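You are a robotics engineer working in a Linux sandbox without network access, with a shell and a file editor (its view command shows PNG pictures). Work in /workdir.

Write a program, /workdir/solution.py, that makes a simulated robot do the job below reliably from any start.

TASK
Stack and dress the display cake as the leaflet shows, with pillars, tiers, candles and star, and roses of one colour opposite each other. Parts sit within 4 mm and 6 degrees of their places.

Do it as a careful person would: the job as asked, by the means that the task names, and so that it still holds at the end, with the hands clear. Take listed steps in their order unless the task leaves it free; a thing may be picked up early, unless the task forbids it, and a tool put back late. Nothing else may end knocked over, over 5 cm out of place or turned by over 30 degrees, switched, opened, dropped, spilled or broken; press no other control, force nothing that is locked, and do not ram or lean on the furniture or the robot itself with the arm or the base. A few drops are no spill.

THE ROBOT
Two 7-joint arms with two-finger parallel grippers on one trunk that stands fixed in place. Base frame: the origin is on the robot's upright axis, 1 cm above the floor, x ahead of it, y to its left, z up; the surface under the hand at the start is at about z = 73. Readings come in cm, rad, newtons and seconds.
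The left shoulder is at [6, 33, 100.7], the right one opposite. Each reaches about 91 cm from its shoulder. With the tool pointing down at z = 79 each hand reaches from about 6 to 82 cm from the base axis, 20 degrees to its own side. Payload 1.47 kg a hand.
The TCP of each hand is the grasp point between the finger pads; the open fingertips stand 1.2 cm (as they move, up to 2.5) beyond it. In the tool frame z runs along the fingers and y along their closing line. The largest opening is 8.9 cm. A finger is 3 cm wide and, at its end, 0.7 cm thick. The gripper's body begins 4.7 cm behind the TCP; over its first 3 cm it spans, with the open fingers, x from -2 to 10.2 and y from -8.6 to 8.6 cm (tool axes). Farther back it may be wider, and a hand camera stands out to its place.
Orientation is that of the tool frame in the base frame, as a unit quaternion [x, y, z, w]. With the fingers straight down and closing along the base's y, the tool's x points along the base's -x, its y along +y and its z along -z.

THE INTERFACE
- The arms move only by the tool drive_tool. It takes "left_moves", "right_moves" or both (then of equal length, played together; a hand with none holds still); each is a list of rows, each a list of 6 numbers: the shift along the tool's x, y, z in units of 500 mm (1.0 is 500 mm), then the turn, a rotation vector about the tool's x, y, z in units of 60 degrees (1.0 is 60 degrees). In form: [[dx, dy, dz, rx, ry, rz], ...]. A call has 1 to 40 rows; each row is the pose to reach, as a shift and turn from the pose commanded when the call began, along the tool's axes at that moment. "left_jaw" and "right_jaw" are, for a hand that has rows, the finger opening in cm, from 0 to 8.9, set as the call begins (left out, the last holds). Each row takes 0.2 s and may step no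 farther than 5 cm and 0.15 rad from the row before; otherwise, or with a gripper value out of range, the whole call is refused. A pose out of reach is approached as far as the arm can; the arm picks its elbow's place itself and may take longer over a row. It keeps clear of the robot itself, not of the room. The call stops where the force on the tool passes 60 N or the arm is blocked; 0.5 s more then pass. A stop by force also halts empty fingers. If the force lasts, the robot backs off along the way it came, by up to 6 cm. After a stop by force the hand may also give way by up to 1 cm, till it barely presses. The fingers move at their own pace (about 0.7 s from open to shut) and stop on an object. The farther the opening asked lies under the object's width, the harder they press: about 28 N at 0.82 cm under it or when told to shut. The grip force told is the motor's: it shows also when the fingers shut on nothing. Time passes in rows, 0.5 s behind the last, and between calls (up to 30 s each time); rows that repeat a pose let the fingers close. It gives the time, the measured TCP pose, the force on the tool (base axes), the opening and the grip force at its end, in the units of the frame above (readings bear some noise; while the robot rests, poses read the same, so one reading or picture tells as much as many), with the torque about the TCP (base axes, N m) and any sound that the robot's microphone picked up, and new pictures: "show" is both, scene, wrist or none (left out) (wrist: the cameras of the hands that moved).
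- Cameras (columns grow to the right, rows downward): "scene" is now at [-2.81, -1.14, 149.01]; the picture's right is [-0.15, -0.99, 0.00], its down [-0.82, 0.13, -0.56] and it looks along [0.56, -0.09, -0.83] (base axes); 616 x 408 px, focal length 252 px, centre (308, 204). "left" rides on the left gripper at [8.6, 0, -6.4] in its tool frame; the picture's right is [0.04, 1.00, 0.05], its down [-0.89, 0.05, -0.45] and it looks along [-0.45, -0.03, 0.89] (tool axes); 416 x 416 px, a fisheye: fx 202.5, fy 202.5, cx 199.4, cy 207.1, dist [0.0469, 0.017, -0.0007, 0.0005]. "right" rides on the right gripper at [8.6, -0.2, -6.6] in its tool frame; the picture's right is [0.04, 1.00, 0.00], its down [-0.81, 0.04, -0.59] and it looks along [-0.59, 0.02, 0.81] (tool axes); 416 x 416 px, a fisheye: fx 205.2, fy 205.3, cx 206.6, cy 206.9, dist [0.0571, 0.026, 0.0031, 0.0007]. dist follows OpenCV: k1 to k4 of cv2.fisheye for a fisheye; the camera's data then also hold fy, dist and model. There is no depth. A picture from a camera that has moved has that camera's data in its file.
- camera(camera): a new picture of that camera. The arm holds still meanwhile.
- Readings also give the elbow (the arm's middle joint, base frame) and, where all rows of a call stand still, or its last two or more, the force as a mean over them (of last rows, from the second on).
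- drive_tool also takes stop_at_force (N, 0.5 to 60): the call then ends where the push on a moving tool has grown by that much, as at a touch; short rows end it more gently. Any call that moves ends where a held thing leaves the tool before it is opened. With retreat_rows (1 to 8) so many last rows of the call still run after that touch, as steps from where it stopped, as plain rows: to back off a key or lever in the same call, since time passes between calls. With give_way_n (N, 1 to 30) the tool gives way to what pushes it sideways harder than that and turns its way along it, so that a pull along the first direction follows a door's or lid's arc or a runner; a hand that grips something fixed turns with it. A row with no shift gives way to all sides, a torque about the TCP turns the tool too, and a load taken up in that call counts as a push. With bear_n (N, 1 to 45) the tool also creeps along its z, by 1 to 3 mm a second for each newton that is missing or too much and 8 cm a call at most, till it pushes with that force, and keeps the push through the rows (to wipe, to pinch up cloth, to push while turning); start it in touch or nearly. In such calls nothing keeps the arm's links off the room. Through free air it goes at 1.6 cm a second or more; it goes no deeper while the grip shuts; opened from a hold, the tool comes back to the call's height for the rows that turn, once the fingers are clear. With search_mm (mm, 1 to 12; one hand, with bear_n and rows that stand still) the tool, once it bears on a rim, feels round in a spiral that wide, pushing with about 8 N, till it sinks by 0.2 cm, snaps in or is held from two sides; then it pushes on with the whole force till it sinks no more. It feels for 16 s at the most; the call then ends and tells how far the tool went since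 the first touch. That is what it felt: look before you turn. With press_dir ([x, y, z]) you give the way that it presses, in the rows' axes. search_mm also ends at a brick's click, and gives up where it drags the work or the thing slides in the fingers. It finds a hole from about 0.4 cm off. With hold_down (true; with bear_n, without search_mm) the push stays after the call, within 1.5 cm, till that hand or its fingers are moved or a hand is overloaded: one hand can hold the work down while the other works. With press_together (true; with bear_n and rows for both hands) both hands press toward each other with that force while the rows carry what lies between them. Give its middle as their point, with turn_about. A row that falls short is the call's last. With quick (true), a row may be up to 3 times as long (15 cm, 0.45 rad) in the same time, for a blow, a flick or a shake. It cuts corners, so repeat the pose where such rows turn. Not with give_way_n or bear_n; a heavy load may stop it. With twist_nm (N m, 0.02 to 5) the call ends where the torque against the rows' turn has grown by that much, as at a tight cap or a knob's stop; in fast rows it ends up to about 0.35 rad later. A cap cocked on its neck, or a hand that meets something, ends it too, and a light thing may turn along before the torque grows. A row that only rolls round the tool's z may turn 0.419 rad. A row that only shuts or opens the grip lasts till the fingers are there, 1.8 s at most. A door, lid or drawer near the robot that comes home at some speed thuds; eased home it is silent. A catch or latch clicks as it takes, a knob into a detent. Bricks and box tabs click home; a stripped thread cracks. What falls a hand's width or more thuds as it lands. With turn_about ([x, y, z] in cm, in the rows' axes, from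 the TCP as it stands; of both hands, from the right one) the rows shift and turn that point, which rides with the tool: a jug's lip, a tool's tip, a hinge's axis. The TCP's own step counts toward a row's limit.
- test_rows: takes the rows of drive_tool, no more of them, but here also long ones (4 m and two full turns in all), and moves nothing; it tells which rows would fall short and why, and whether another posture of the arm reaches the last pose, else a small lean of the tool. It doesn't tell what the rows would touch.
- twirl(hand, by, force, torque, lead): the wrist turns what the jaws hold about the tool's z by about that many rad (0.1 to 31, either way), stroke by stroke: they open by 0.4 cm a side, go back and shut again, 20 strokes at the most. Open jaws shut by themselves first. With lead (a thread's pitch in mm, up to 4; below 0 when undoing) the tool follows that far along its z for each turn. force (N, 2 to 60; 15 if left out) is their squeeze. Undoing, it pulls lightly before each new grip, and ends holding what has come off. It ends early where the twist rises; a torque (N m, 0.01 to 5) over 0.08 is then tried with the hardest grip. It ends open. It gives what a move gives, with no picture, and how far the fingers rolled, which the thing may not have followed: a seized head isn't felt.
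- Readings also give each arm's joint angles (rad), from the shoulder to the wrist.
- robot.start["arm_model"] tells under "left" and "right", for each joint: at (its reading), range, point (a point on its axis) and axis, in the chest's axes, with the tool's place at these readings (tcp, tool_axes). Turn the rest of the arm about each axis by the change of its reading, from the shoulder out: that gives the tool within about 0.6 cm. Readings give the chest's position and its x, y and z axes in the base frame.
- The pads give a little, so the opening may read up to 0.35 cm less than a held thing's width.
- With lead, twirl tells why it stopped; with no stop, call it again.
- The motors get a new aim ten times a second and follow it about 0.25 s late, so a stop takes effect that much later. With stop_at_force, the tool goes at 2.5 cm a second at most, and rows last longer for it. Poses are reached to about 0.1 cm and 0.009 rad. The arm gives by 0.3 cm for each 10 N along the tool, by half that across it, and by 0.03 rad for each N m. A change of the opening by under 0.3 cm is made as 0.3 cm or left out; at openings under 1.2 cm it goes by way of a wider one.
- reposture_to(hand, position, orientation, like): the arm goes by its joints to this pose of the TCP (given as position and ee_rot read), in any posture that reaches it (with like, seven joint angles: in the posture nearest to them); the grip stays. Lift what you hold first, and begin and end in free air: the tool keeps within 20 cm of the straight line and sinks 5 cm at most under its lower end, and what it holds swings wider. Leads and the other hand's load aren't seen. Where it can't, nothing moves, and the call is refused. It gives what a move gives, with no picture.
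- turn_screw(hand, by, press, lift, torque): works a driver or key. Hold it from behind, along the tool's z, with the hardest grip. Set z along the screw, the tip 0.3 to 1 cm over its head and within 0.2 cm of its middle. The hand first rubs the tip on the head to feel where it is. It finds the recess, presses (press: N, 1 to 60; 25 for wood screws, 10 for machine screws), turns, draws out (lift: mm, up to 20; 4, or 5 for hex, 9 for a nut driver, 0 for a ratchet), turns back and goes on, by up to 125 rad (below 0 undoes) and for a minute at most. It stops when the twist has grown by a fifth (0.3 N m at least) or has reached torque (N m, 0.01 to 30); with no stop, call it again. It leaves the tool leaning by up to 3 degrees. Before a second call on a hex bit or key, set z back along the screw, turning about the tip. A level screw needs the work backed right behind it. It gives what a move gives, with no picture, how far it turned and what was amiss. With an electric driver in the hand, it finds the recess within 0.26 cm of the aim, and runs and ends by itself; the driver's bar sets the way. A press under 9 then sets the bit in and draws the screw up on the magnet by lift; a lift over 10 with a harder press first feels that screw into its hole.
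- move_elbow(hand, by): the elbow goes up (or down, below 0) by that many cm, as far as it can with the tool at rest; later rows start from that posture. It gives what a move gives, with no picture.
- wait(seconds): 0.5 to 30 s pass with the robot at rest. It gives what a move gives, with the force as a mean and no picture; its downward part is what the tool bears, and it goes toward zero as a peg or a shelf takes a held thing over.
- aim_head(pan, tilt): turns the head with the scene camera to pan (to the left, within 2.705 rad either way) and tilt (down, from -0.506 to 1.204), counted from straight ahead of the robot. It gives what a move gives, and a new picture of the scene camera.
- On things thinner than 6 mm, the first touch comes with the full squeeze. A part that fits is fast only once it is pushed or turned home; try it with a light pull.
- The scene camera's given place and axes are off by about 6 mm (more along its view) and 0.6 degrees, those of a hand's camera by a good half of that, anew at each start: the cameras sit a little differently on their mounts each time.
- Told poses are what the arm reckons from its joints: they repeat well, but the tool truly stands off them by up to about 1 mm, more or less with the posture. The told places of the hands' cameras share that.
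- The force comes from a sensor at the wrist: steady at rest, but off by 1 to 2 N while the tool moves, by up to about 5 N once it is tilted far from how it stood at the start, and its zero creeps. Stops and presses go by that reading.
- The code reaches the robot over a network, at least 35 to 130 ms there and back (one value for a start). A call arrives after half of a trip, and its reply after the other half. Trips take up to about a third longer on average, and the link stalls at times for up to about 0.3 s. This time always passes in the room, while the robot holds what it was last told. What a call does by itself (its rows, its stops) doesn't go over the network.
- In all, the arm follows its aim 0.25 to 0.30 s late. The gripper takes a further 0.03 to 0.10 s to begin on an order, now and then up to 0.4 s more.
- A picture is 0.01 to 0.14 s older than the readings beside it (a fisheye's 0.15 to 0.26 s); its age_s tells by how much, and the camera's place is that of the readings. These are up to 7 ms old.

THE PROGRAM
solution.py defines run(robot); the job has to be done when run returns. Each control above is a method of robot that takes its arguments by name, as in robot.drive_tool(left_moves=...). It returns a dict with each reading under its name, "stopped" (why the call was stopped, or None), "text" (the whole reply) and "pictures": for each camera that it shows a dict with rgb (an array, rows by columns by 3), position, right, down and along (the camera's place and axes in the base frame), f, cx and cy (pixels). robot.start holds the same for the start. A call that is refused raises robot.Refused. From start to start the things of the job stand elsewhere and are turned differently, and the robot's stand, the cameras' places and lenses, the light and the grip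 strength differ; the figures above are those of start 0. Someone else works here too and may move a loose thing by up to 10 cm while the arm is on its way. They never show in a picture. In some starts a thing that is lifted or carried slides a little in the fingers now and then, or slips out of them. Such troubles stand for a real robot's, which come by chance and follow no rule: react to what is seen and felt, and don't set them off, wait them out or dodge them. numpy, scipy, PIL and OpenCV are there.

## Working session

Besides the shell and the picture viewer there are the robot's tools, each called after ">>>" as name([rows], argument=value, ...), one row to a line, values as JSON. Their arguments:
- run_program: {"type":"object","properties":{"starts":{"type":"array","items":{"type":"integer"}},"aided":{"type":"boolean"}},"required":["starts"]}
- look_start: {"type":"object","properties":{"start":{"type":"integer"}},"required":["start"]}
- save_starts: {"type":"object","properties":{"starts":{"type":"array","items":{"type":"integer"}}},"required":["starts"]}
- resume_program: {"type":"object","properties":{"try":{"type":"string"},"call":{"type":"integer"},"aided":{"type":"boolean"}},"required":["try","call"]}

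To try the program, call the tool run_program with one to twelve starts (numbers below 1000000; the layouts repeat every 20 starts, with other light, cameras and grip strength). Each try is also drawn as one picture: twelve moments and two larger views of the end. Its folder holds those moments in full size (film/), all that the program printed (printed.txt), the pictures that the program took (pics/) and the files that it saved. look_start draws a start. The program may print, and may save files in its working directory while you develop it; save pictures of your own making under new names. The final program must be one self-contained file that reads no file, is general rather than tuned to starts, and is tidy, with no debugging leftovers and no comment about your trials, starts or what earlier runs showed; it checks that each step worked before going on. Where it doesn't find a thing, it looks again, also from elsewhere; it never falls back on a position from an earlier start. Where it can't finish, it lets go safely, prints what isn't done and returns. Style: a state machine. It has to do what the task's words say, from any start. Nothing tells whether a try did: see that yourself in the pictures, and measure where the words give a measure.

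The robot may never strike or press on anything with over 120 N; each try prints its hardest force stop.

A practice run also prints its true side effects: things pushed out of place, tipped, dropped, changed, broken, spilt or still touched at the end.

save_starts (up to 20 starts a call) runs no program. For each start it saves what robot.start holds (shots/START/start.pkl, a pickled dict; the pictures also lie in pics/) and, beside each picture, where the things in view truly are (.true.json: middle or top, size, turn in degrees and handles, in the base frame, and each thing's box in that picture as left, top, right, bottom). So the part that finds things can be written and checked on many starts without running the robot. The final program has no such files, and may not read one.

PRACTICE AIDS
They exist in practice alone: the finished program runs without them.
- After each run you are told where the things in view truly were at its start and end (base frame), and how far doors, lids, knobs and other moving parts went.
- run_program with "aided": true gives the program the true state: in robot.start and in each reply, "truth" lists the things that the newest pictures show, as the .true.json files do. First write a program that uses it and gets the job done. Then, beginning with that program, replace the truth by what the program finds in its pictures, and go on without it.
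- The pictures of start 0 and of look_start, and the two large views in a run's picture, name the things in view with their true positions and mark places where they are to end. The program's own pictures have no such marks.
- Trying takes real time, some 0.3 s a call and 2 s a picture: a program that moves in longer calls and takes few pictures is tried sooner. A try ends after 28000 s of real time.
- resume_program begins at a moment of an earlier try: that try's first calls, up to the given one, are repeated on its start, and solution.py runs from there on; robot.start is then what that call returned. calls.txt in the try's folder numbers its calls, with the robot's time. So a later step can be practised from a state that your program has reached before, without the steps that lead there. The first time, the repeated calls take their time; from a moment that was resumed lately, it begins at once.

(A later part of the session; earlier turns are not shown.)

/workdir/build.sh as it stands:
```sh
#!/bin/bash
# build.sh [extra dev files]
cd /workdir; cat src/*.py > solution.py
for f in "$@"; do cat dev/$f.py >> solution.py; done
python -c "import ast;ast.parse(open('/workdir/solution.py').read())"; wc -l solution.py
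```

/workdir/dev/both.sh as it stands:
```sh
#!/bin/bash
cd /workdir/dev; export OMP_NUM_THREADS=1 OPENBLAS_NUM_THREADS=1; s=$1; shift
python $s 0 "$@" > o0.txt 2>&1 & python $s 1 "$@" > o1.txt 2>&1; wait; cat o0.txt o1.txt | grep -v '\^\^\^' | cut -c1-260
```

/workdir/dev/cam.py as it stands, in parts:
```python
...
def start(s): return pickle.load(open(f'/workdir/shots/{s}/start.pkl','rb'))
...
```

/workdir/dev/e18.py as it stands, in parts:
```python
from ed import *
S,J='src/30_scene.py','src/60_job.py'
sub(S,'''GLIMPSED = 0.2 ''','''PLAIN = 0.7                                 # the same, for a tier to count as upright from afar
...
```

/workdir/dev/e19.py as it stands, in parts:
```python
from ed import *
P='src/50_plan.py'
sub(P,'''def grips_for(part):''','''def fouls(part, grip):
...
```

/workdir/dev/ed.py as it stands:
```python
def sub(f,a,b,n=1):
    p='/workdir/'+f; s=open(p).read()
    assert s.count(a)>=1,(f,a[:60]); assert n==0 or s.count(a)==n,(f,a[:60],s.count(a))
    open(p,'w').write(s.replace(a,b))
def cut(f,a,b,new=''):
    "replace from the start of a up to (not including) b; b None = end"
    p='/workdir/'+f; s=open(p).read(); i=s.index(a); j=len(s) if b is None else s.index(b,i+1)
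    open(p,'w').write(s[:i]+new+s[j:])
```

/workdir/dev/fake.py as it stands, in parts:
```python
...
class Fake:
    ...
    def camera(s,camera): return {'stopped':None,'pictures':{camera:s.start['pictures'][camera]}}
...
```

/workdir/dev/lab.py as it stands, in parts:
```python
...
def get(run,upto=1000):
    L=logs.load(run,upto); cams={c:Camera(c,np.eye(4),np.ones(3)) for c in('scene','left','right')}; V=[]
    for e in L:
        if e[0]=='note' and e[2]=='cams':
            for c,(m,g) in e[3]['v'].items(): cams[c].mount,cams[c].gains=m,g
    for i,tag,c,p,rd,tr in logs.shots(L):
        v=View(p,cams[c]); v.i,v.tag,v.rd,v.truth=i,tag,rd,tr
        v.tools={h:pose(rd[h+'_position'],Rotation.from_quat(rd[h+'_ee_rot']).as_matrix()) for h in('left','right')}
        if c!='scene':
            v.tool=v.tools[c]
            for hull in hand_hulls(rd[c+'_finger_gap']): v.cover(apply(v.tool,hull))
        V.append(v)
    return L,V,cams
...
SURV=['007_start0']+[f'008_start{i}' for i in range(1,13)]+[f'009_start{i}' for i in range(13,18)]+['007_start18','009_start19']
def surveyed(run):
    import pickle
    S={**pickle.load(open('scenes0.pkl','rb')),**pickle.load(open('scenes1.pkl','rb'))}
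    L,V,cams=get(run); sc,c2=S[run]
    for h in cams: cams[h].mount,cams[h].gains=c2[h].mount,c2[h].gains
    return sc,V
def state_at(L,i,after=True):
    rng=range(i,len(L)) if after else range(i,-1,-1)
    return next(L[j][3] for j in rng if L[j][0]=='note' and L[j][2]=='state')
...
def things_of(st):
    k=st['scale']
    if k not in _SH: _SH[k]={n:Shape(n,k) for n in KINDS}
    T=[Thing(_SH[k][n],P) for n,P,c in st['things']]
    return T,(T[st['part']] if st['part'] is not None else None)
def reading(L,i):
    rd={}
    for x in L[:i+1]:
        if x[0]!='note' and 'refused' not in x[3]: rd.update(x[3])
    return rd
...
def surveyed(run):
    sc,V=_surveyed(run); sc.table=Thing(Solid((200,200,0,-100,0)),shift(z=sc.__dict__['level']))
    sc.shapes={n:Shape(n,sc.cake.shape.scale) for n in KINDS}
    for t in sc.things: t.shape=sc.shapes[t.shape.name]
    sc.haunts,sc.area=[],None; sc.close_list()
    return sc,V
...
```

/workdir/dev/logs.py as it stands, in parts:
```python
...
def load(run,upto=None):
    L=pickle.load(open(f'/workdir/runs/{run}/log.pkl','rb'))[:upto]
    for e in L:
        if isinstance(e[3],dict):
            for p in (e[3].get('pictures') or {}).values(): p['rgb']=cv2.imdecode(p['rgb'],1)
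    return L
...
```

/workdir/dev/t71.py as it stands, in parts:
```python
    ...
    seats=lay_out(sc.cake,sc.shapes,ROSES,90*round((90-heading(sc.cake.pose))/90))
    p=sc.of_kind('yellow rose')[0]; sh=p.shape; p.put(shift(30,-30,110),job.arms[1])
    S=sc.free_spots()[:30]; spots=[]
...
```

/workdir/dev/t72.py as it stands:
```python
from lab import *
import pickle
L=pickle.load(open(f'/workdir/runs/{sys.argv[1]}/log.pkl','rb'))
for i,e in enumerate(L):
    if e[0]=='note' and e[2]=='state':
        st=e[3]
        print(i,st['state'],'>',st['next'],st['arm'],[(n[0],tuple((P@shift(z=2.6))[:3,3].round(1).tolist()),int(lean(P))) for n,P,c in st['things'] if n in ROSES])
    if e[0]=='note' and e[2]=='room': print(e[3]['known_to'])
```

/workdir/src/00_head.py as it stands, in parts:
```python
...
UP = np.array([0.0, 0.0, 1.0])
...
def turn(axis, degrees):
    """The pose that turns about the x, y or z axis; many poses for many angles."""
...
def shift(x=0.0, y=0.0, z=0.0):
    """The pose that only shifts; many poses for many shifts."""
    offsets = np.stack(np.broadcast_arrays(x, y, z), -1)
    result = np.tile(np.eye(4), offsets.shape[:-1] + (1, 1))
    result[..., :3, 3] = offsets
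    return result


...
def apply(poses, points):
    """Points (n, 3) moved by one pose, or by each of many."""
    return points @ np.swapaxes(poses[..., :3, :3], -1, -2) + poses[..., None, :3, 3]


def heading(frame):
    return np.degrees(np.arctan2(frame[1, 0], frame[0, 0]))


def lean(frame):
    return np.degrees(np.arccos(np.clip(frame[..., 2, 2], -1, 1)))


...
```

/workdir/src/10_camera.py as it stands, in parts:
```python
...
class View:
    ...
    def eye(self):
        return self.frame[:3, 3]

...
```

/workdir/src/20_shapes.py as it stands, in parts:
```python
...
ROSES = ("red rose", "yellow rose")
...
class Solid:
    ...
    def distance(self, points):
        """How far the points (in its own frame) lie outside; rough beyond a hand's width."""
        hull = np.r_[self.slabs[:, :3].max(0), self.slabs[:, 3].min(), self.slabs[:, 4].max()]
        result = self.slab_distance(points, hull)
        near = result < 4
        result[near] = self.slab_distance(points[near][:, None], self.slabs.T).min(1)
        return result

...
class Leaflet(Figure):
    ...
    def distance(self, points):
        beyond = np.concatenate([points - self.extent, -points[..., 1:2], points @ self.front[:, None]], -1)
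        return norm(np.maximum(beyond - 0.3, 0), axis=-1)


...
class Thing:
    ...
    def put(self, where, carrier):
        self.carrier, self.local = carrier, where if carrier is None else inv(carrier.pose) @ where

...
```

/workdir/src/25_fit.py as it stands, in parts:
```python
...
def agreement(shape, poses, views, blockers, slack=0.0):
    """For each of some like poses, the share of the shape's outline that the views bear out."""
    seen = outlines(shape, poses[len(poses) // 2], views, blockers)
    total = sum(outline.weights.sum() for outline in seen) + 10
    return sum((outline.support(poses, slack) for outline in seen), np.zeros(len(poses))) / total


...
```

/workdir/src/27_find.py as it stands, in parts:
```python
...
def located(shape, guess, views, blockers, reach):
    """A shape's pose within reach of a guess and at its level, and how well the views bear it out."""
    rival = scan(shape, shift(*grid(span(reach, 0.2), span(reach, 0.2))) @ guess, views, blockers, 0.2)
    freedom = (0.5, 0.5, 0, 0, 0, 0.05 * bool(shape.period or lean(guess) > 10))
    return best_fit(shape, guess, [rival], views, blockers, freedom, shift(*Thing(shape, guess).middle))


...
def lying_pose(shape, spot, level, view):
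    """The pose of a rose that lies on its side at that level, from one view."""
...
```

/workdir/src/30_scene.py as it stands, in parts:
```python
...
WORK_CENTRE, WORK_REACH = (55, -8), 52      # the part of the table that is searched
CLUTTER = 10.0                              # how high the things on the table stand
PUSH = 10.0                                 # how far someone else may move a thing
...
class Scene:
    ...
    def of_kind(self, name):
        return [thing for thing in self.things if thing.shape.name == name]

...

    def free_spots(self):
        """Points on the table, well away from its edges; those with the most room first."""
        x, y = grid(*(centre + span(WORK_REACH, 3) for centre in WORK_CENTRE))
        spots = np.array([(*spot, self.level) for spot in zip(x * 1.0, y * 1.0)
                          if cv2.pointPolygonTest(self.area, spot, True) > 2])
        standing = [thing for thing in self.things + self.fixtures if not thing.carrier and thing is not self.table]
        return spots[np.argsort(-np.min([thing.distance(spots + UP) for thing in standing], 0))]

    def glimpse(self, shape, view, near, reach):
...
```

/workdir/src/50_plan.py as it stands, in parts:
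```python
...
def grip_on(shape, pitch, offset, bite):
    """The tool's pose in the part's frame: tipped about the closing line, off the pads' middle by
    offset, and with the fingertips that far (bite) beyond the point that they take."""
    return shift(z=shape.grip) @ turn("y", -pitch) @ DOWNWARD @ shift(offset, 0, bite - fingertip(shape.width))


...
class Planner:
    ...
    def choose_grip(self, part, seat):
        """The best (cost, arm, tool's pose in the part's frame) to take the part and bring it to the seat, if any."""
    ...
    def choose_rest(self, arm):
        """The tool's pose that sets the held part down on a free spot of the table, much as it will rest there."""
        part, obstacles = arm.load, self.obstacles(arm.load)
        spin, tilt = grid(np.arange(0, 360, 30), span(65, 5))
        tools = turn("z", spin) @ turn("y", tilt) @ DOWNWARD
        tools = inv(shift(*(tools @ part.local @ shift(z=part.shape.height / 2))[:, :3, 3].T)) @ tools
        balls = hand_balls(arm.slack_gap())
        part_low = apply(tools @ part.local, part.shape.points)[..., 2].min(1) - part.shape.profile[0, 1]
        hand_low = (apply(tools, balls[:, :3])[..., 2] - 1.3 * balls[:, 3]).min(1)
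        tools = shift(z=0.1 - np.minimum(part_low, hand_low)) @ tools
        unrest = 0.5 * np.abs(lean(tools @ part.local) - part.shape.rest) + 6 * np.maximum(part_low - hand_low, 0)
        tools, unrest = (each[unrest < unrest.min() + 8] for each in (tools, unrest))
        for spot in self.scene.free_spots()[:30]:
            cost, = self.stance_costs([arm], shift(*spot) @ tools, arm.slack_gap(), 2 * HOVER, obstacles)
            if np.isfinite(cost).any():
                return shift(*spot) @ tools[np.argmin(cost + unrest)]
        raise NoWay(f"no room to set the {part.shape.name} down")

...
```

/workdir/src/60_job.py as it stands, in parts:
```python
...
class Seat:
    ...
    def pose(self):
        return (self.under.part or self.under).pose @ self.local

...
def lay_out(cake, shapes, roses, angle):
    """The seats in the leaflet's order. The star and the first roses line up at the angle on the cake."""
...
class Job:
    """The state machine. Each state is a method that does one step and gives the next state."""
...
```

```bash
cd /workdir/dev && python t72.py 043_start81 | cut -c1-220 | sed -n 1,22p; cat > t74.py <<'EOF'
"after a set-down, is there a grip that reaches the seat?"
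from lab import *
import cam
from fake import Fake
rng=np.random.default_rng(int(sys.argv[1]))
for k in ([1,10,12,6,17],[5,9,8,18,15])[int(sys.argv[1])]:
    sc,V=surveyed(SURV[k]); job=Job(Fake(cam.start(k),None)); sc.trunk=job.scene.trunk; job.scene=job.planner.scene=sc; pl=job.planner
    seats=lay_out(sc.cake,sc.shapes,ROSES,90*round((90-heading(sc.cake.pose))/90))
    p=sc.of_kind('yellow rose')[0]; sh=p.shape; out=f'{k}: '
    for arm,pitch in ((job.arms[1],90),(job.arms[1],-90),(job.arms[1],140),(job.arms[0],105)):
        p.carrier,p.local,arm.load=arm,inv(grip_on(sh,pitch,0,0.8)),p; job.link.reading[arm.side+'_finger_gap']=2.4
        try: tool=pl.choose_rest(arm)
        except NoWay: out+='NOREST; '; arm.load=None; continue
        arm.load=None; P=tool@p.local; b=np.degrees(np.arctan2(P[1,2],P[0,2])); s=(P@shift(z=sh.body))[:3,3]; s[2]=sc.level
        A=turn('z',b)@turn('y',80)@shift(z=-sh.body); p.put(shift(*s)@shift(z=-apply(A,sh.points)[:,2].min())@A,None)
        c,a,g=pl.choose_grip(p,seats[rng.integers(4)])
        out+=f'({s[0]:.0f},{s[1]:.0f}) {b:.0f} '+(a.side[0]+f'{c:.0f}' if a else 'NONE')+'; '
    print(out,flush=True)
EOF
./both.sh t74.py
```

```text
12 OVERVIEW > SURVEY left []
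93 SURVEY > CHOOSE left []
-100.0
96 CHOOSE > SEARCH left []
231 SEARCH > CHOOSE left [('y', (64.6, -5.4, 83.0), 0), ('r', (58.3, 1.1, 83.0), 0), ('r', (58.1, -11.7, 83.0), 0), ('y', (75.4, -14.4, 76.0), 178)]
232 CHOOSE > LOCATE right [('y', (64.6, -5.4, 83.0), 0), ('r', (58.3, 1.1, 83.0), 0), ('r', (58.1, -11.7, 83.0), 0), ('y', (75.4, -14.4, 76.0), 178)]
239 LOCATE > GRASP right [('y', (64.6, -5.4, 83.0), 0), ('r', (58.3, 1.1, 83.0), 0), ('r', (58.1, -11.7, 83.0), 0), ('y', (75.4, -14.4, 76.0), 178)]
249 GRASP > SET_DOWN right [('y', (64.6, -5.4, 83.0), 0), ('r', (58.3, 1.1, 83.0), 0), ('r', (58.1, -11.7, 83.0), 0), ('y', (75.3, -14.4, 79.3), 178)]
255 SET_DOWN > RECOVER right [('y', (64.6, -5.4, 83.0), 0), ('r', (58.3, 1.1, 83.0), 0), ('r', (58.1, -11.7, 83.0), 0)]
256 RECOVER > CHOOSE right [('y', (64.6, -5.4, 83.0), 0), ('r', (58.3, 1.1, 83.0), 0), ('r', (58.1, -11.7, 83.0), 0)]
257 CHOOSE > PURSUE right [('y', (64.6, -5.4, 83.0), 0), ('r', (58.3, 1.1, 83.0), 0), ('r', (58.1, -11.7, 83.0), 0)]
284 PURSUE > CHOOSE right [('y', (64.6, -5.4, 83.0), 0), ('r', (58.3, 1.1, 83.0), 0), ('r', (58.1, -11.7, 83.0), 0), ('y', (72.6, -17.6, 76.3), 64)]
285 CHOOSE > LOCATE right [('y', (64.6, -5.4, 83.0), 0), ('r', (58.3, 1.1, 83.0), 0), ('r', (58.1, -11.7, 83.0), 0), ('y', (72.6, -17.6, 76.3), 64)]
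290 LOCATE > GRASP right [('y', (64.6, -5.4, 83.0), 0), ('r', (58.3, 1.1, 83.0), 0), ('r', (58.1, -11.7, 83.0), 0), ('y', (72.6, -17.6, 76.3), 64)]
300 GRASP > EXAMINE right [('y', (64.6, -5.4, 83.0), 0), ('r', (58.3, 1.1, 83.0), 0), ('r', (58.1, -11.7, 83.0), 0), ('y', (72.6, -17.6, 79.5), 64)]
354 EXAMINE > CARRY right [('y', (64.6, -5.4, 83.0), 0), ('r', (58.3, 1.1, 83.0), 0), ('r', (58.1, -11.7, 83.0), 0), ('y', (43.6, -20.4, 115.0), 58)]
373 CARRY > AIM right [('y', (64.6, -5.4, 83.0), 0), ('r', (58.3, 1.1, 83.0), 0), ('r', (58.1, -11.7, 83.0), 0), ('y', (51.9, -5.2, 86.4), 0)]
376 AIM > INSERT right [('y', (64.6, -5.4, 83.0), 0), ('r', (58.3, 1.1, 83.0), 0), ('r', (58.1, -11.7, 83.0), 0), ('y', (51.9, -5.2, 86.3), 12)]
382 INSERT > RELEASE right [('y', (64.6, -5.4, 83.0), 0), ('r', (58.3, 1.1, 83.0), 0), ('r', (58.1, -11.7, 83.0), 0), ('y', (51.8, -5.2, 83.6), 0)]
385 RELEASE > VERIFY right [('y', (64.6, -5.4, 83.0), 0), ('r', (58.3, 1.1, 83.0), 0), ('r', (58.1, -11.7, 83.0), 0), ('y', (51.8, -5.2, 83.0), 0)]
388 VERIFY > CHOOSE right [('y', (64.6, -5.4, 83.0), 0), ('r', (58.3, 1.1, 83.0), 0), ('r', (58.1, -11.7, 83.0), 0), ('y', (51.8, -5.2, 83.0), 0)]
389 CHOOSE > INSPECT left [('y', (64.6, -5.4, 83.0), 0), ('r', (58.3, 1.1, 83.0), 0), ('r', (58.1, -11.7, 83.0), 0), ('y', (51.8, -5.2, 83.0), 0)]
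1: (73,-16) 90 r28; (73,-16) 90 r24; (73,-16) 90 r24; (48,7) 180 l21; 
10: (79,-30) -60 NONE; (79,-30) -60 NONE; (79,-30) -60 NONE; (59,10) 0 l37; 
12: (55,-10) 60 r40; (55,-10) 60 l31; (56,-11) -30 NONE; (55,-10) 60 l31; 
6: (70,-19) 90 r22; (70,-19) 90 r22; (70,-19) 90 r22; (50,-38) -30 r21; 
17: (49,-24) -60 r18; (49,-24) -60 r18; (49,-24) -60 r18; (50,-23) 0 r26; 
5: (76,-30) -60 NONE; (76,-30) -60 NONE; (76,-30) -60 NONE; (47,4) 30 l27; 
9: (70,-9) -60 r44; (70,-7) 90 l24; (70,-9) -60 NONE; (70,-9) -90 r29; 
8: (53,7) -30 r28; (52,6) -90 l24; (53,7) 30 l31; (52,8) 60 l31; 
18: (60,-41) 180 r27; (61,-42) -90 r40; (61,-42) -60 r20; (53,-11) 0 r26; 
15: (55,-21) -120 r40; (54,-20) 150 r24; (55,-21) -120 r35; (55,-21) -120 r35; 
```

```bash
cd /workdir/dev && python - <<'EOF'
from ed import *
sub('src/30_scene.py','"""Points on the table, well away from its edges; those with the most room first."""','"""Points on the table, well away from its edges; those with the most room and in easy reach first."""')
sub('src/30_scene.py',"""        return spots[np.argsort(-np.min([thing.distance(spots + UP) for thing in standing], 0))]
""","""        room = np.min([thing.distance(spots + UP) for thing in standing], 0)
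        return spots[np.argsort(0.25 * np.maximum(spots[:, 0] - EASY_REACH, 0) - room)]
""")
sub('src/30_scene.py',"""CLUTTER = 10.0 ""","""EASY_REACH = 60.0                           # how far ahead the hands can come at a part from any side
CLUTTER = 10.0 """)
sub('src/50_plan.py','''        """The tool's pose that sets the held part down on a free spot of the table, much as it will rest there."""
''','''        """The tool's pose that sets the held part down on a free spot of the table, much as it will rest there.

        With its head toward the robot it is the easiest to take anew.
        """
''')
sub('src/50_plan.py',"tools[np.argmin(cost + unrest)]","tools[np.argmin(cost + unrest + 6 * (tools @ part.local)[:, 0, 2])]")
EOF
./both.sh t74.py
```

```text
1: (48,7) 180 l20; (48,7) 180 l20; (48,7) 180 l20; (48,7) 180 l21; 
10: (79,-30) -60 NONE; (79,-30) -60 NONE; (79,-30) -60 NONE; (59,10) 0 l37; 
12: (54,-11) 180 l23; (54,-11) 180 l19; (55,-10) 90 l26; (55,-10) 60 l31; 
6: (48,-38) 150 r19; (48,-38) -150 r19; (48,-38) 150 r22; (50,-38) -30 r21; 
17: (49,-22) 120 r20; (48,-23) 150 r20; (49,-24) -60 r18; (50,-23) 0 r26; 
5: (45,4) -150 l18; (45,4) 180 l18; (46,5) 90 l25; (47,4) 30 l27; 
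9: (70,-7) 120 r24; (70,-7) 120 r24; (70,-9) -60 NONE; (70,-9) -90 r29; 
8: (51,7) 180 r24; (51,7) 180 r24; (53,7) 30 l31; (52,8) 60 l31; 
18: (60,-41) 180 r27; (60,-41) -150 r26; (60,-41) 180 r27; (52,-12) -120 r26; 
15: (55,-19) 120 r25; (54,-20) 150 r24; (55,-21) -120 r35; (55,-21) -120 r35; 
```

```bash
cd /workdir/dev && python - <<'EOF'
from ed import *
sub('src/30_scene.py','0.25 * np.maximum(spots[:, 0] - EASY_REACH, 0)','0.4 * np.maximum(spots[:, 0] - EASY_REACH, 0)')
EOF
sed -i 's/for k in (\[1,10,12,6,17\],\[5,9,8,18,15\])/for k in ([10,0,2,3,4,7],[9,11,13,14,16,19])/' t74.py; ./both.sh t74.py
```

```text
10: (58,9) -90 l32; (57,10) 150 l36; (59,10) 0 l29; (59,10) 0 l30; 
0: (42,7) 180 r24; (42,7) 150 r26; (42,7) 180 r24; (42,7) 180 r24; 
2: (36,-20) -150 l22; (36,-20) 150 l21; (36,-20) -150 l21; (36,-20) -150 l21; 
3: (36,1) -150 l20; (36,1) 180 l20; (37,0) -90 l22; (37,0) -90 l23; 
4: (42,-20) 180 l21; (42,-20) 180 l21; (43,-21) -60 r21; (44,-20) 0 l22; 
7: (31,-3) -120 l18; (30,-2) 180 l18; (31,-3) -60 r21; (31,-1) 60 l22; 
9: (61,11) 120 l32; (61,11) 120 l31; (52,-16) 120 l39; (60,10) -150 l28; 
11: (33,7) -150 l16; (33,7) 180 l20; (35,7) -30 r23; (35,7) 30 l24; 
13: (42,-14) 180 l21; (42,-14) 180 l20; (43,-13) 90 l23; (43,-13) 60 l25; 
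14: (30,7) 180 l23; (30,7) 180 l22; (32,7) -30 r21; (31,8) 60 l22; 
16: (57,-20) 150 r21; (57,-20) 150 r21; (57,-20) 150 r20; (61,-21) -90 r19; 
19: (57,-35) 180 r30; (57,-35) -150 r20; (57,-35) 150 r35; (45,4) 150 r24; 
```

```bash
cd /workdir/dev && python - <<'EOF'
from ed import *
sub('src/30_scene.py','''    def free_spots(self):
        """Points on the table, well away from its edges; those with the most room and in easy reach first."""''','''    def free_spots(self, shape):
        """Points on the table, well away from its edges: first those with room for the shape and in easy reach."""''')
sub('src/30_scene.py',"""        return spots[np.argsort(0.4 * np.maximum(spots[:, 0] - EASY_REACH, 0) - room)]
""","""        lack = np.maximum(max(shape.radius, shape.height / 2) + 2 - room, 0)
        return spots[np.lexsort((0.4 * np.maximum(spots[:, 0] - EASY_REACH, 0) - room, lack))]
""")
sub('src/50_plan.py',"self.scene.free_spots()[:30]","self.scene.free_spots(part.shape)[:40]")
EOF
sed -i 's/for k in (\[10,0,2,3,4,7\],\[9,11,13,14,16,19\])/for k in ([1,10,12,6,17],[5,9,8,18,15])/' t74.py; ./both.sh t74.py
```

```text
1: (48,7) 180 l20; (48,7) 180 l20; (48,7) 180 l20; (48,7) 180 l21; 
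10: (58,9) -90 l32; (57,10) 150 r35; (59,10) 0 l37; (59,10) 0 l37; 
12: (54,-11) 180 l23; (54,-11) 180 l19; (55,-10) 90 l26; (55,-10) 60 l31; 
6: (48,-38) 150 r19; (48,-38) -150 r19; (48,-38) 150 r22; (50,-38) -30 r21; 
17: (49,-22) 120 r20; (48,-23) 150 r20; (49,-24) -60 r18; (50,-23) 0 r26; 
5: (45,4) -150 l18; (45,4) 180 l18; (46,5) 90 l25; (47,4) 30 l27; 
9: (61,11) 120 l52; (61,11) 120 l52; (52,-16) 120 l39; (60,10) -150 l28; 
8: (51,7) 180 r24; (51,7) 180 r24; (53,7) 30 l31; (52,8) 60 l31; 
18: (60,-41) 180 r27; (60,-41) -150 r26; (60,-41) 180 r27; (52,-12) -120 r26; 
15: (55,-19) 120 r25; (54,-20) 150 r24; (55,-21) -120 r35; (55,-21) -120 r35; 
```

```bash
cd /workdir && sed -i 's/^ALWAYS, LIMIT, DROPS = .*/ALWAYS, LIMIT, DROPS = False, 1300, 0/' dev/job_run.py && ./build.sh harness job_run
```

```text
2226 solution.py
```

>>> resume_program(try="040_start81", call=265, aided=true)

```text
start 81: the program ran to its end; ended at 2334 s after 1173 calls; force stops 0; side effects: none; picture: runs/044_start81/film.png
truly, at the start (base frame, cm): bottom cake tier middle [58.2, -5.3, 78.5], turned -91.0 degrees; cake pillar middle [41.5, 22.2, 80.0], turned -78.0 degrees; cake pillar middle [47.2, 23.1, 80.0], turned 68.0 degrees; cake pillar middle [42.5, 16.5, 80.0], turned -47.0 degrees; cake pillar middle [48.1, 17.4, 80.0], turned -58.0 degrees; yellow sugar rose middle [76.6, -25.3, 76.7], turned 45.0 degrees; red sugar rose middle [71.7, 0.3, 76.7], turned -132.0 degrees; yellow sugar rose middle [75.0, -5.9, 76.7], turned 33.0 degrees; red sugar rose middle [76.3, -31.3, 76.7], turned 26.0 degrees; middle cake tier middle [59.1, 18.0, 79.1], turned -69.0 degrees; top cake tier middle [39.8, 5.0, 77.2], turned -47.0 degrees; cake candle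 middle [57.9, -20.4, 79.8], turned 4.0 degrees; cake candle middle [57.9, -25.2, 79.8], turned -32.0 degrees; cake candle middle [63.7, -20.5, 79.8], turned -41.0 degrees; cake candle middle [63.6, -30.1, 79.8], turned 137.0 degrees; star topper middle [63.6, -25.3, 79.8], turned 31.0 degrees
truly, at the end (base frame, cm): bottom cake tier middle [58.2, -5.3, 78.5], turned -91.0 degrees; cake pillar middle [55.4, -2.4, 82.9], turned -73.0 degrees; cake pillar middle [55.3, -8.1, 82.9], turned 74.0 degrees; cake pillar middle [61.1, -8.2, 82.9], turned -46.0 degrees; red sugar rose middle [58.1, -11.7, 82.1], turned -110.0 degrees; yellow sugar rose middle [51.8, -5.3, 82.1], turned 132.0 degrees; red sugar rose middle [58.2, 1.1, 82.1], turned -1.0 degrees; middle cake tier middle [58.2, -5.3, 90.3], turned -90.0 degrees; top cake tier middle [39.8, 5.0, 77.2], turned -47.0 degrees; cake candle middle [57.9, -20.4, 79.8], turned 4.0 degrees; cake candle middle [57.9, -25.2, 79.8], turned -32.0 degrees; cake candle middle [63.7, -20.5, 79.8], turned -41.0 degrees; cake candle middle [63.6, -30.1, 79.8], turned 137.0 degrees; star topper middle [63.6, -25.3, 79.8], turned 31.0 degrees; candy stick middle [46.4, 42.1, 78.3], turned 10.0 degrees; lollipop middle [53.7, 36.5, 78.9], turned -87.0 degrees
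settle 178 yellow rose True; settle 199 red rose True; settle 220 red rose True; miss 251 yel; examine: the yellow rose is not to be seen in the fingers
  @ 251 303; miss 316 yel; miss 324 yel; miss 332 yel; miss 340 yel; examine: the left arm was stopped (right hand): the held thing left the tool; the commanded pose is now the measured one
  @ 340 387; pursue: the left arm was stopped (right hand): the held thing left the tool; the commanded pose is now the measured one
  @ 390 391; pursue 392 RECOVER []; pursue 439 CHOOSE []; locate: no clear way for the right hand
  @ 440 441; grasp: the yellow rose is no longer where it was
  @ 469 473; pursue 487 SEARCH []; grasp: the yellow rose is no longer where it was
  @ 588 592; pursue 652 CHOOSE []; grasp: the yellow rose is no longer where it was
  @ 662 666; pursue 680 SEARCH []; set_down: the yellow rose had to be set down
  @ 795 803; pursue 838 CHOOSE []; exam 910 [ 0.07 -0.48  0.07]; settle 947 yellow rose False; verify: the yellow rose has not gone home
  @ 924 947; miss 976 yel; exam 1030 [ 0.25 -0.02 -0.31]; Not done: top tier, candle, candle, candle, candle, star
```

```bash
cd /workdir/dev && cat > t75.py <<'EOF'
from lab import *
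import pickle
L=pickle.load(open(f'/workdir/runs/{sys.argv[1]}/log.pkl','rb')); tr=None
for i,e in enumerate(L):
    if e[0]!='note' and e[3].get('truth') and e[3].get('pictures'): tr=e[3]['truth']
    if e[0]=='note' and e[2]=='state' and int(sys.argv[2])<=i<=int(sys.argv[3]):
        st=e[3]
        if st['state'] in('CHOOSE','RECOVER'): continue
        R=[(tuple((P@shift(z=1.8))[:3,3].round(1).tolist()),int(lean(P)),int(np.degrees(np.arctan2(P[1,2],P[0,2])))) for n,P,c in st['things'] if n in ROSES][3:]
        T=[{k:v for k,v in t.items() if k in('centre','tilt','lean','tipped','foot_top_z')} for t in tr or [] if t['name']=='yellow sugar rose' and norm(np.array(t['centre'][:2])-(64.6,-5.4))>1]
        print(i,st['state'],'>',st['next'],st['arm'][0],R,[list(t.values()) for t in T])
print([t for t in tr if 'rose' in t['name']][:1])
EOF
python t75.py 044_start81 220 1080
```

```text
220 SEARCH > CHOOSE l [((58.1, -11.7, 82.2), 0, 0)] [[[75.8, -21.7, 76.1], 80, [74.1, 78.0]]]
227 LOCATE > GRASP r [((58.1, -11.7, 82.2), 0, 0)] [[[75.8, -21.7, 76.1], 80, [74.1, 78.0]]]
238 GRASP > CARRY r [((58.1, -11.7, 82.2), 0, 0)] [[[76.2, -21.1, 76.1], 79, [74.1, 78.0]]]
242 CARRY > AIM r [((58.1, -11.7, 82.2), 0, 0)] [[[76.2, -21.1, 76.1], 79, [74.1, 78.0]]]
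245 AIM > INSERT r [((58.2, -11.7, 82.2), 0, 0)] [[[52.3, -5.1, 84.8], 79, [82.9, 86.7]]]
250 INSERT > EXAMINE r [((58.2, -11.7, 82.2), 0, 0)] [[[52.3, -5.1, 84.8], 79, [82.9, 86.7]]]
303 EXAMINE > RECOVER r [((58.2, -11.7, 82.2), 0, 0)] [[[44.1, -19.5, 113.7], 79, [111.8, 115.7]]]
307 CARRY > AIM r [((58.2, -11.7, 82.2), 0, 0)] [[[44.1, -19.5, 113.7], 79, [111.8, 115.7]]]
310 AIM > INSERT r [((58.1, -11.7, 82.2), 0, 0)] [[[51.9, -4.8, 84.7], 74, [82.5, 86.9]]]
315 INSERT > AIM r [((58.1, -11.7, 82.2), 0, 0)] [[[51.9, -4.8, 84.7], 74, [82.5, 86.9]]]
318 AIM > INSERT r [((58.1, -11.7, 82.2), 0, 0)] [[[52.1, -4.9, 84.7], 72, [82.4, 87.0]]]
323 INSERT > AIM r [((58.1, -11.7, 82.2), 0, 0)] [[[52.1, -4.9, 84.7], 72, [82.4, 87.0]]]
326 AIM > INSERT r [((58.1, -11.7, 82.2), 0, 0)] [[[52.0, -4.6, 84.8], 73, [82.5, 87.1]]]
331 INSERT > AIM r [((58.1, -11.7, 82.2), 0, 0)] [[[52.0, -4.6, 84.8], 73, [82.5, 87.1]]]
334 AIM > INSERT r [((58.1, -11.7, 82.2), 0, 0)] [[[52.1, -5.0, 84.7], 74, [82.4, 87.0]]]
339 INSERT > EXAMINE r [((58.1, -11.7, 82.2), 0, 0)] [[[52.1, -5.0, 84.7], 74, [82.4, 87.0]]]
387 EXAMINE > RECOVER r [((58.1, -11.7, 82.2), 0, 0)] [[[44.0, -19.5, 113.8], 86, [112.0, 115.5]]]
391 PURSUE > RECOVER r [] [[[44.0, -19.5, 113.8], 86, [112.0, 115.5]]]
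438 PURSUE > CHOOSE r [((56.2, -16.9, 76.2), 84, 31)] [[[56.2, -16.8, 76.1], 80, [73.9, 78.2]]]
441 LOCATE > RECOVER r [((56.2, -16.9, 76.2), 84, 31)] [[[56.2, -16.8, 76.1], 80, [73.9, 78.2]]]
468 LOCATE > GRASP l [((56.3, -16.9, 76.2), 84, 28)] [[[56.2, -16.8, 76.1], 80, [73.9, 78.2]]]
473 GRASP > RECOVER l [] [[[56.2, -16.8, 76.1], 80, [73.9, 78.2]]]
486 PURSUE > SEARCH l [] [[[56.2, -16.8, 76.1], 80, [73.9, 78.2]]]
578 SEARCH > CHOOSE l [((56.2, -16.9, 76.2), 81, 33)] [[[56.2, -16.8, 76.1], 80, [73.9, 78.2]]]
587 LOCATE > GRASP r [((56.2, -16.9, 76.2), 81, 33)] [[[56.2, -16.8, 76.1], 80, [73.9, 78.2]]]
592 GRASP > RECOVER r [] [[[56.2, -16.8, 76.1], 80, [73.9, 78.2]]]
651 PURSUE > CHOOSE r [((56.2, -16.9, 76.2), 79, 33)] [[[56.2, -16.8, 76.1], 80, [73.9, 78.2]]]
661 LOCATE > GRASP l [((56.2, -16.8, 76.2), 79, 33)] [[[56.2, -16.8, 76.1], 80, [73.9, 78.2]]]
666 GRASP > RECOVER l [] [[[56.2, -16.8, 76.1], 80, [73.9, 78.2]]]
679 PURSUE > SEARCH l [] [[[56.2, -16.8, 76.1], 80, [73.9, 78.2]]]
774 SEARCH > CHOOSE l [((56.2, -16.9, 76.2), 81, 32)] [[[56.2, -16.8, 76.1], 80, [73.9, 78.2]]]
784 LOCATE > GRASP l [((56.2, -16.9, 76.2), 81, 32)] [[[56.2, -16.8, 76.1], 80, [73.9, 78.2]]]
794 GRASP > SET_DOWN l [((56.2, -16.9, 79.4), 81, 32)] [[[56.2, -16.8, 76.1], 80, [73.9, 78.2]]]
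803 SET_DOWN > RECOVER l [] [[[56.2, -16.8, 76.1], 80, [73.9, 78.2]]]
837 PURSUE > CHOOSE l [((48.7, 5.6, 76.1), 79, -157)] [[[48.7, 5.6, 76.1], 80, [74.1, 78.0]]]
844 LOCATE > GRASP l [((48.8, 5.6, 76.1), 79, -157)] [[[48.7, 5.6, 76.1], 80, [74.1, 78.0]]]
854 GRASP > EXAMINE l [((48.6, 6.0, 79.3), 79, -157)] [[[48.6, 5.9, 76.1], 80, [74.2, 78.0]]]
908 EXAMINE > CARRY l [((37.8, 19.0, 115.1), 73, 124)] [[[37.8, 18.9, 115.1], 74, [113.1, 117.1]]]
912 CARRY > AIM l [((51.8, -5.2, 85.5), 0, -42)] [[[37.8, 18.9, 115.1], 74, [113.1, 117.1]]]
915 AIM > INSERT l [((51.8, -5.2, 84.6), 0, -30)] [[[51.6, -5.4, 85.5], 1, [83.7, 87.3]]]
920 INSERT > RELEASE l [((51.8, -5.3, 82.9), 0, -4)] [[[51.6, -5.4, 85.5], 1, [83.7, 87.3]]]
923 RELEASE > VERIFY l [((51.8, -5.3, 82.2), 0, 0)] [[[51.6, -5.4, 85.5], 1, [83.7, 87.3]]]
947 VERIFY > RECOVER l [((51.8, -5.4, 83.6), 0, -94)] [[[51.6, -5.5, 83.9], 0, [82.1, 85.6]]]
955 LOCATE > GRASP r [((51.8, -5.5, 83.6), 0, -94)] [[[51.6, -5.5, 83.9], 0, [82.1, 85.6]]]
965 GRASP > CARRY r [((51.8, -5.5, 86.8), 0, -94)] [[[51.6, -5.6, 83.9], 0, [82.1, 85.6]]]
967 CARRY > AIM r [((51.8, -5.3, 85.5), 0, 135)] [[[51.6, -5.6, 83.9], 0, [82.1, 85.6]]]
970 AIM > INSERT r [((51.8, -5.4, 85.5), 0, 82)] [[[51.5, -5.3, 85.7], 1, [83.9, 87.5]]]
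975 INSERT > EXAMINE r [((51.8, -5.3, 85.5), 0, -120)] [[[51.5, -5.3, 85.7], 1, [83.9, 87.5]]]
1028 EXAMINE > CARRY r [((43.8, -20.2, 114.8), 2, -163)] [[[43.8, -20.2, 114.8], 2, [113.0, 116.7]]]
1032 CARRY > AIM r [((51.9, -5.3, 85.5), 0, 119)] [[[43.8, -20.2, 114.8], 2, [113.0, 116.7]]]
1035 AIM > INSERT r [((51.9, -5.3, 85.5), 0, 126)] [[[51.9, -5.2, 85.5], 4, [83.6, 87.4]]]
1041 INSERT > RELEASE r [((51.9, -5.3, 82.8), 0, 87)] [[[51.9, -5.2, 85.5], 4, [83.6, 87.4]]]
1044 RELEASE > VERIFY r [((51.9, -5.2, 82.2), 0, 0)] [[[51.9, -5.2, 85.5], 4, [83.6, 87.4]]]
1047 VERIFY > CHOOSE r [((51.9, -5.2, 82.2), 0, 0)] [[[51.8, -5.3, 82.1], 0, [80.3, 83.9]]]
1069 INSPECT > CHOOSE l [((51.8, -5.2, 82.2), 0, 0)] [[[51.8, -5.3, 82.1], 0, [80.3, 83.9]]]
1076 LOCATE > GRASP l [((51.8, -5.2, 82.2), 0, 0)] [[[51.8, -5.3, 82.1], 0, [80.3, 83.9]]]
[{'name': 'yellow sugar rose', 'centre': [64.5, -5.4, 82.1], 'size': [2.7, 2.7, 3.6], 'yaw': 49.0, 'tilt': 0, 'foot_top_z': [80.3, 83.9]}]
```

```bash
cd /workdir && cat dev/pp.py; cat src/27_find.py
```

```text
"pp.py run a b cols scale [step]: sheet of the pictures that a plain run took"
import sys,glob,cv2,logs,re
run,a,b,cols,sc=sys.argv[1],int(sys.argv[2]),int(sys.argv[3]),int(sys.argv[4]),float(sys.argv[5])
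fs=sorted((int(re.search(r'/(\d+)_\w+.png',f)[1]),f) for f in glob.glob(f'/workdir/runs/{run}/pics/*.png'))
ims=[]
for i,f in [x for x in fs if a<=x[0]<=b][::int(sys.argv[6]) if len(sys.argv)>6 else 1]:
    im=cv2.imread(f)[::-1,::-1][40:376,40:376]; im=cv2.resize(im,None,fx=sc,fy=sc,interpolation=cv2.INTER_AREA if sc<1 else cv2.INTER_CUBIC)
    im=(255*(im/255)**.7).astype('uint8'); cv2.putText(im,f.split('/')[-1][:-4],(3,14),0,.45,(0,255,0),1); ims.append(im)
logs.sheet(ims,cols)
def hole_turn(shape, where, views, blockers):
    """The pose turned about its axis so that the shape's holes lie on the darkest spots."""
    poses = where @ turn("z", span(shape.period / 2, 1))
    centres = apply(poses, np.array([centre for centre, _ in shape.holes]))
    darkness = np.zeros(len(poses))
    for view in views:
        pixels = view.project(centres)
        seen = view.shows(pixels)
        for blocker in blockers + [Thing(shape, where)]:
            seen &= ~blocker.hides(centres.reshape(-1, 3) + 0.15 * UP, view.eye).reshape(seen.shape)
        light = np.log(view.sample(pixels).mean(2) + 0.04)
        darkness += (seen * (np.median(light, 0) - light).clip(0, 0.7)).sum(1)
    return poses[np.argmax(sum(np.roll(darkness, step) for step in range(-2, 3)))]


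def turned_to_fit(shape, where, views, blockers):
    """The pose turned about its axis to where the shape fits the views best."""
    if not shape.period:
        return where
    if shape.holes and not shape.block.any():
        return hole_turn(shape, where, views, blockers)
    offsets = shift(*grid(span(4.2, 0.6), span(4.2, 0.6))) if shape.block.any() else shift([0.0])
    poses = [offsets @ where @ turn("z", angle) for angle in np.arange(0, shape.period, 5)]
    scores = [agreement(shape, alike, views, blockers, 0.05 * shape.radius) for alike in poses]
    return np.vstack(poses)[np.argmax(scores)]


def best_fit(shape, guess, rivals, views, blockers, freedom, pivot=None):
    """The fit from a guess or, if clearly better, from a rival; and how well the views bear it out."""
    poses = [fit(shape, where, views, blockers, np.array(freedom), pivot) for where in (guess, *rivals)]
    scores = [agreement(shape, where[None], views, blockers)[0] for where in poses]
    best = np.argmax(scores) if max(scores) > scores[0] + 0.03 else 0
    return poses[best], scores[best]


def located(shape, guess, views, blockers, reach):
    """A shape's pose within reach of a guess and at its level, and how well the views bear it out."""
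    rival = scan(shape, shift(*grid(span(reach, 0.2), span(reach, 0.2))) @ guess, views, blockers, 0.2)
    freedom = (0.5, 0.5, 0, 0, 0, 0.05 * bool(shape.period or lean(guess) > 10))
    return best_fit(shape, guess, [rival], views, blockers, freedom, shift(*Thing(shape, guess).middle))


def upright_pose(shape, foot, views, blockers, reach):
    """The pose of a shape that stands near a point, turned anyhow, and how well the views bear it out."""
    return located(shape, turned_to_fit(shape, foot, views, blockers), views, blockers, reach)


def blobs(paint, girth, level, views, centre, reach):
    """Points at a level, near a centre, where the views show a patch of the paint, and how clearly; the best first."""
    cell = min(0.4, girth / 2)
    x, y = np.meshgrid(centre[0] + span(reach + 2 * girth, cell), centre[1] + span(reach + 2 * girth, cell))
    points = np.stack([x, y, np.full(x.shape, level)], -1)
    total, count = np.zeros(x.shape), 0.5
    for view in views:
        pixels = view.project(points)
        colours, seen = view.sample(pixels), view.shows(pixels)
        total += seen * likeness(colours, PAINTS[paint]) * (colours.max(2) if paint in PALE_PAINTS else 1)
        count += seen
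    radii = np.hypot(*np.meshgrid(span(1.5 * girth + 0.5, cell), span(1.5 * girth + 0.5, cell)))
    inside, around = radii < girth, (radii > 1.1 * girth) & (radii < 1.5 * girth + 0.5)
    score = cv2.filter2D(total / count, -1, inside / inside.sum() - around / around.sum())
    peaks = (score >= cv2.dilate(score, inside.astype(np.uint8))) & (score > 0.01)
    peaks &= np.hypot(x - centre[0], y - centre[1]) < reach
    order = np.argsort(-score[peaks])
    return points[peaks][order], score[peaks][order]


def tumbled(shape, spot, views, blockers):
    """The pose of a part that lies anyhow near a spot, and how well the views bear it out."""
    blockers = [thing for thing in blockers if thing.distance(spot[None])[0] < 10]
    step, spins = 0.3 + 0.15 * shape.girth, (0, 45, 90, 135) if shape.name == "star" else (0,)
    across, along = span(0.8 + 0.4 * shape.girth, step), span(0.3 * shape.height, step)
    offsets, to_middle = shift(*grid(across, across, along - shape.body)), shift(z=shape.body)
    groups = (shift(*spot) @ turn("z", bearing) @ turn("y", tilt) @ turn("z", spin) @ offsets
              for tilt in range(0, 181, 18) for spin in spins
              for bearing in np.linspace(0, 360, int(1 + 22 * np.sin(np.radians(tilt))), endpoint=False))
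    freedom, finalists = np.array([0.3, 0.3, 0.3, 0.1, 0.1, 0.3 * (not shape.turned)]), []
    for where in ranked(shape, groups, views, blockers, 0.3)[:6]:
        for angle, way in ((8, 0.3), (4, 0.15)):
            offsets = shift(*grid(span(way, way), span(way, way), span(4 * way, way) - shape.body))
            groups = (where @ to_middle @ turn("x", x) @ turn("y", y) @ offsets
                      for x, y in itertools.product(span(angle, angle), repeat=2))
            where = ranked(shape, groups, views, blockers, way * 0.7)[0]
        finalists.append(fit(shape, where, views, blockers, freedom, where @ to_middle)[None])
    where = ranked(shape, finalists, views, blockers, 0)[0]
    if shape.turned:
        where = where @ turn("z", np.degrees(np.arctan2(where[2, 1], where[2, 0])))
    return where, agreement(shape, where[None], views, blockers)[0]


def lying_pose(shape, spot, level, view):
    """The pose of a rose that lies on its side at that level, from one view."""
    x, y = grid(spot[0] + span(0.5, 0.25), spot[1] + span(0.5, 0.25))
    bearings, tilts = grid(np.arange(0, 360, 10), ROSE_LEANS)
    attitudes = turn("z", bearings) @ turn("y", tilts) @ shift(z=-shape.body)
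    groups = (shift(x, y, level - apply(attitude, shape.points)[:, 2].min()) @ attitude for attitude in attitudes)
    return ranked(shape, groups, [view], [], 0.2)[0]


def unmoved(part, before, after):
    """Whether two views of a hand show the part that it holds in the same place."""
    mask = np.zeros_like(after.usable)
    for low, high in zip(part.shape.profile, part.shape.profile[1:]):
        rims = apply(part.pose, np.vstack([ring(radius, 16, height) for radius, height in (low, high)]))
        cv2.fillConvexPoly(mask, after.hull(rims), 1)
    pixels = np.argwhere(cv2.erode(mask, np.ones((3, 3))) & after.usable)[:, ::-1]
    offsets = np.stack(grid(span(3, 0.5), span(3, 0.5)), 1)

    def relief(view, places):
        slopes = np.gradient(np.log(cv2.GaussianBlur(view.rgb, (0, 0), 1) + 0.05), axis=(0, 1))
        slopes = np.dstack([cv2.remap(slope, places.astype(np.float32), None, cv2.INTER_CUBIC) for slope in slopes])
        return unit((slopes / np.hypot(norm(slopes, axis=2, keepdims=True), 0.06)).reshape(len(places), -1))

    alike = relief(after, pixels + offsets[:, None]) @ relief(before, pixels[None])[0]
    return alike[len(offsets) // 2] > max(0.42, alike.max() - 0.05)


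def pad_frame(part):
    """An upright frame between the pads that hold the part, with y along their closing line."""
    pinched = (part.pose @ shift(z=part.shape.grip))[:3, 3]
    return shift(*pinched) @ turn("z", heading(part.carrier.pose @ turn("z", 90)) - 90)


def squash(part):
    """How a held part is narrowed along the closing line."""
    return np.diag([1, part.carrier.read("finger_gap") / part.shape.width if part.shape.soft else 1, 1, 1])


def slide_of(part, view):
    """How far a held part has slid up or down; None if that alone does not explain its hand's view."""
    pads, slides = pad_frame(part), span(2, 0.05)
    poses = shift(z=slides) @ squash(part) @ inv(pads) @ part.pose
    upright, *tipped = (agreement(part.shape, pads @ turn("y", tilt) @ poses, [view], [])
                        for tilt in ((0, -18, -10, 10, 18) if part.shape.soft else (0,)))
    return slides[upright.argmax()] if upright.max() > np.max(tipped, initial=SEEN) else None


def trimmed_pose(part, view, blockers):
    """The pose of a held part, corrected along the closing line, which the hand's view shows best."""
    pads, rolls = pad_frame(part), span(min(part.shape.wobble, 12), 1)
    poses = pads @ turn("x", rolls) @ inv(pads) @ part.pose
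    best = np.argmax(agreement(part.shape, poses, [view], blockers) + 0.1 * (rolls == 0))
    where = poses[best] if abs(rolls[best]) > 6 else part.pose
    return fit(part.shape, where, [view], blockers, np.array([0, 0.05, 0, 0.01, 0, 0]), pads)


def shown_pose(part, views):
    """The pose in the hand of a part that may have slid and tipped between the pads, from views in the tool frame."""
    shape = part.shape
    pivot = shift(*(part.local @ shift(z=shape.grip))[:3, 3] * (1, 0, 1))
    held = squash(part) @ pose(rotation=part.local[:3, :3]) @ shift(z=-shape.grip)
    x, z = grid(span(1.2, 0.3), span(1.5, 0.3))
    groups = (pivot @ shift(x, 0, z) @ turn("y", tilt) @ turn("x", roll) @ held
              for tilt, roll in itertools.product(span(45, 3), span(shape.wobble, 6)))
    rivals = ranked(shape, groups, views, [], 0.2)[:3]
    freedom = (0.3, 0.1, 0.3, 0.01 + np.radians(shape.wobble) / 2, 0.1, 0)
    where, score = best_fit(shape, pivot @ held, rivals, views, [], freedom, pivot)
    return where @ inv(held) @ inv(squash(part)) @ held, score


def seated_pose(part, views, blockers):
    """Where the views show a part that was put in its seat, and how well they bear it out."""
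    shape = part.shape
    where = scan(shape, part.pose @ shift(z=span(shape.peg, 0.1).clip(0)), views, blockers, 0.1)
    where = fit(shape, where, views, blockers, np.array([0.02, 0.02, 0.3, 0.005, 0.005, 0.05 * bool(shape.period)]))
    return where, agreement(shape, where[None], views, blockers)[0]


def absent(part, views, blockers):
    """Whether the views look upon much of the part's place and show next to nothing of it."""
    length = sum(outline.weights.sum() for outline in outlines(part.shape, part.pose, views, blockers))
    poses = part.pose @ shift(*grid(span(0.2, 0.2), span(0.2, 0.2)))
    return length > 100 and agreement(part.shape, poses, views, blockers).max() < SEEN / 3
```

```bash
cd /workdir/dev && cat > t76.py <<'EOF'
"upright against lying roses, in the views before a grasp"
from lab import *
def rivals(run,upto):
    L,V,cams=get(run,upto); out=run+': '
    for v in V:
        if v.tag.startswith(('locate','grasp')) and 'rose' in v.tag and v.rd[v.camera.name+'_finger_force']<1.2:
            st=state_at(L,v.i,False); T,p=things_of(st)
            if p is None or lean(p.pose)>10: continue
            oth=[t for t in T if t is not p]; w,s=located(p.shape,p.pose,[v],oth,0.5)
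            bloom=(w@shift(z=p.shape.body))[:3,3]; ray=bloom-v.eye; spot=v.eye+ray*(st['level']+p.shape.girth-v.eye[2])/ray[2]
            l=lying_pose(p.shape,spot,st['level'],v); l,sl=located(p.shape,l,[v],oth,0.5)
            out+=f'{v.tag[0]} {s:.2f}/{sl:.2f}  '
    print(out,flush=True)
    return L,V
if sys.argv[1]=='0':
    L,V=rivals('044_start81',240)
    st=state_at(L,225,False); T,p=things_of(st); oth=[t for t in T if t is not p]
    print('afar',agreement(p.shape,p.pose[None],[v for v in V if v.tag.startswith('survey')],oth))
    rivals('042_start81',375)
for r in sorted(glob.glob('/workdir/runs/033_start*')+glob.glob('/workdir/runs/041_start*'))[int(sys.argv[1])::2]: rivals(r.split('/')[-1],230)
EOF
./both.sh t76.py
```

```text
044_start81: l 0.53/0.95  g 0.49/0.95  
afar [0.78]
042_start81: l 0.26/0.57  l 0.28/0.50  l 0.75/0.70  g 0.35/0.91  
033_start60: l 0.89/0.77  g 0.92/0.48  l 0.90/0.77  g 0.89/0.51  l 0.90/0.73  g 0.89/0.79  
033_start62: l 0.90/0.80  g 0.90/0.53  l 0.81/0.81  g 0.82/0.59  l 0.90/0.54  g 0.96/0.70  l 0.88/0.79  g 0.77/0.39  
033_start64: l 0.83/0.80  g 0.85/0.61  l 0.86/0.81  g 0.87/0.60  l 0.85/0.87  g 0.83/0.68  l 0.90/0.80  g 0.86/0.56  
033_start66: l 0.89/0.77  g 0.83/0.58  l 0.89/0.73  g 0.93/0.56  l 0.88/0.59  
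033_start68: l 0.85/0.82  g 0.92/0.63  l 0.90/0.78  g 0.77/0.47  l 0.83/0.54  g 0.57/0.69  l 0.87/0.62  g 0.94/0.53  
033_start70: l 0.86/0.83  g 0.82/0.69  l 0.90/0.75  g 0.89/0.53  l 0.84/0.89  g 0.90/0.65  l 0.85/0.67  g 0.64/0.41  
041_start73: l 0.70/0.66  g 0.82/0.41  l 0.89/0.78  g 0.86/0.79  l 0.88/0.87  g 0.93/0.66  l 0.79/0.76  g 0.82/0.61  
033_start61: l 0.67/0.86  g 0.72/0.54  l 0.86/0.82  g 0.73/0.86  l 0.93/0.61  g 0.96/0.74  l 0.68/0.87  g 0.64/0.75  
033_start63: l 0.83/0.69  g 0.78/0.47  l 0.90/0.75  g 0.85/0.48  l 0.89/0.87  g 0.95/0.69  
033_start65: l 0.78/0.82  g 0.85/0.62  l 0.85/0.77  g 0.88/0.64  l 0.84/0.76  g 0.87/0.63  l 0.80/0.75  
033_start67: l 0.90/0.82  g 0.81/0.59  l 0.86/0.78  g 0.87/0.57  l 0.80/0.78  g 0.87/0.63  l 0.76/0.89  
033_start69: l 0.85/0.83  g 0.86/0.61  l 0.76/0.80  g 0.88/0.53  l 0.77/0.59  g 0.69/0.47  l 0.86/0.86  g 0.80/0.49  
033_start71: l 0.91/0.71  g 0.86/0.84  l 0.88/0.75  g 0.91/0.48  l 0.90/0.72  g 0.90/0.78  
041_start81: l 0.75/0.84  g 0.84/0.63  l 0.90/0.80  g 0.81/0.56  l 0.87/0.66  g 0.93/0.63  l 0.75/0.87  g 0.69/0.55  
```

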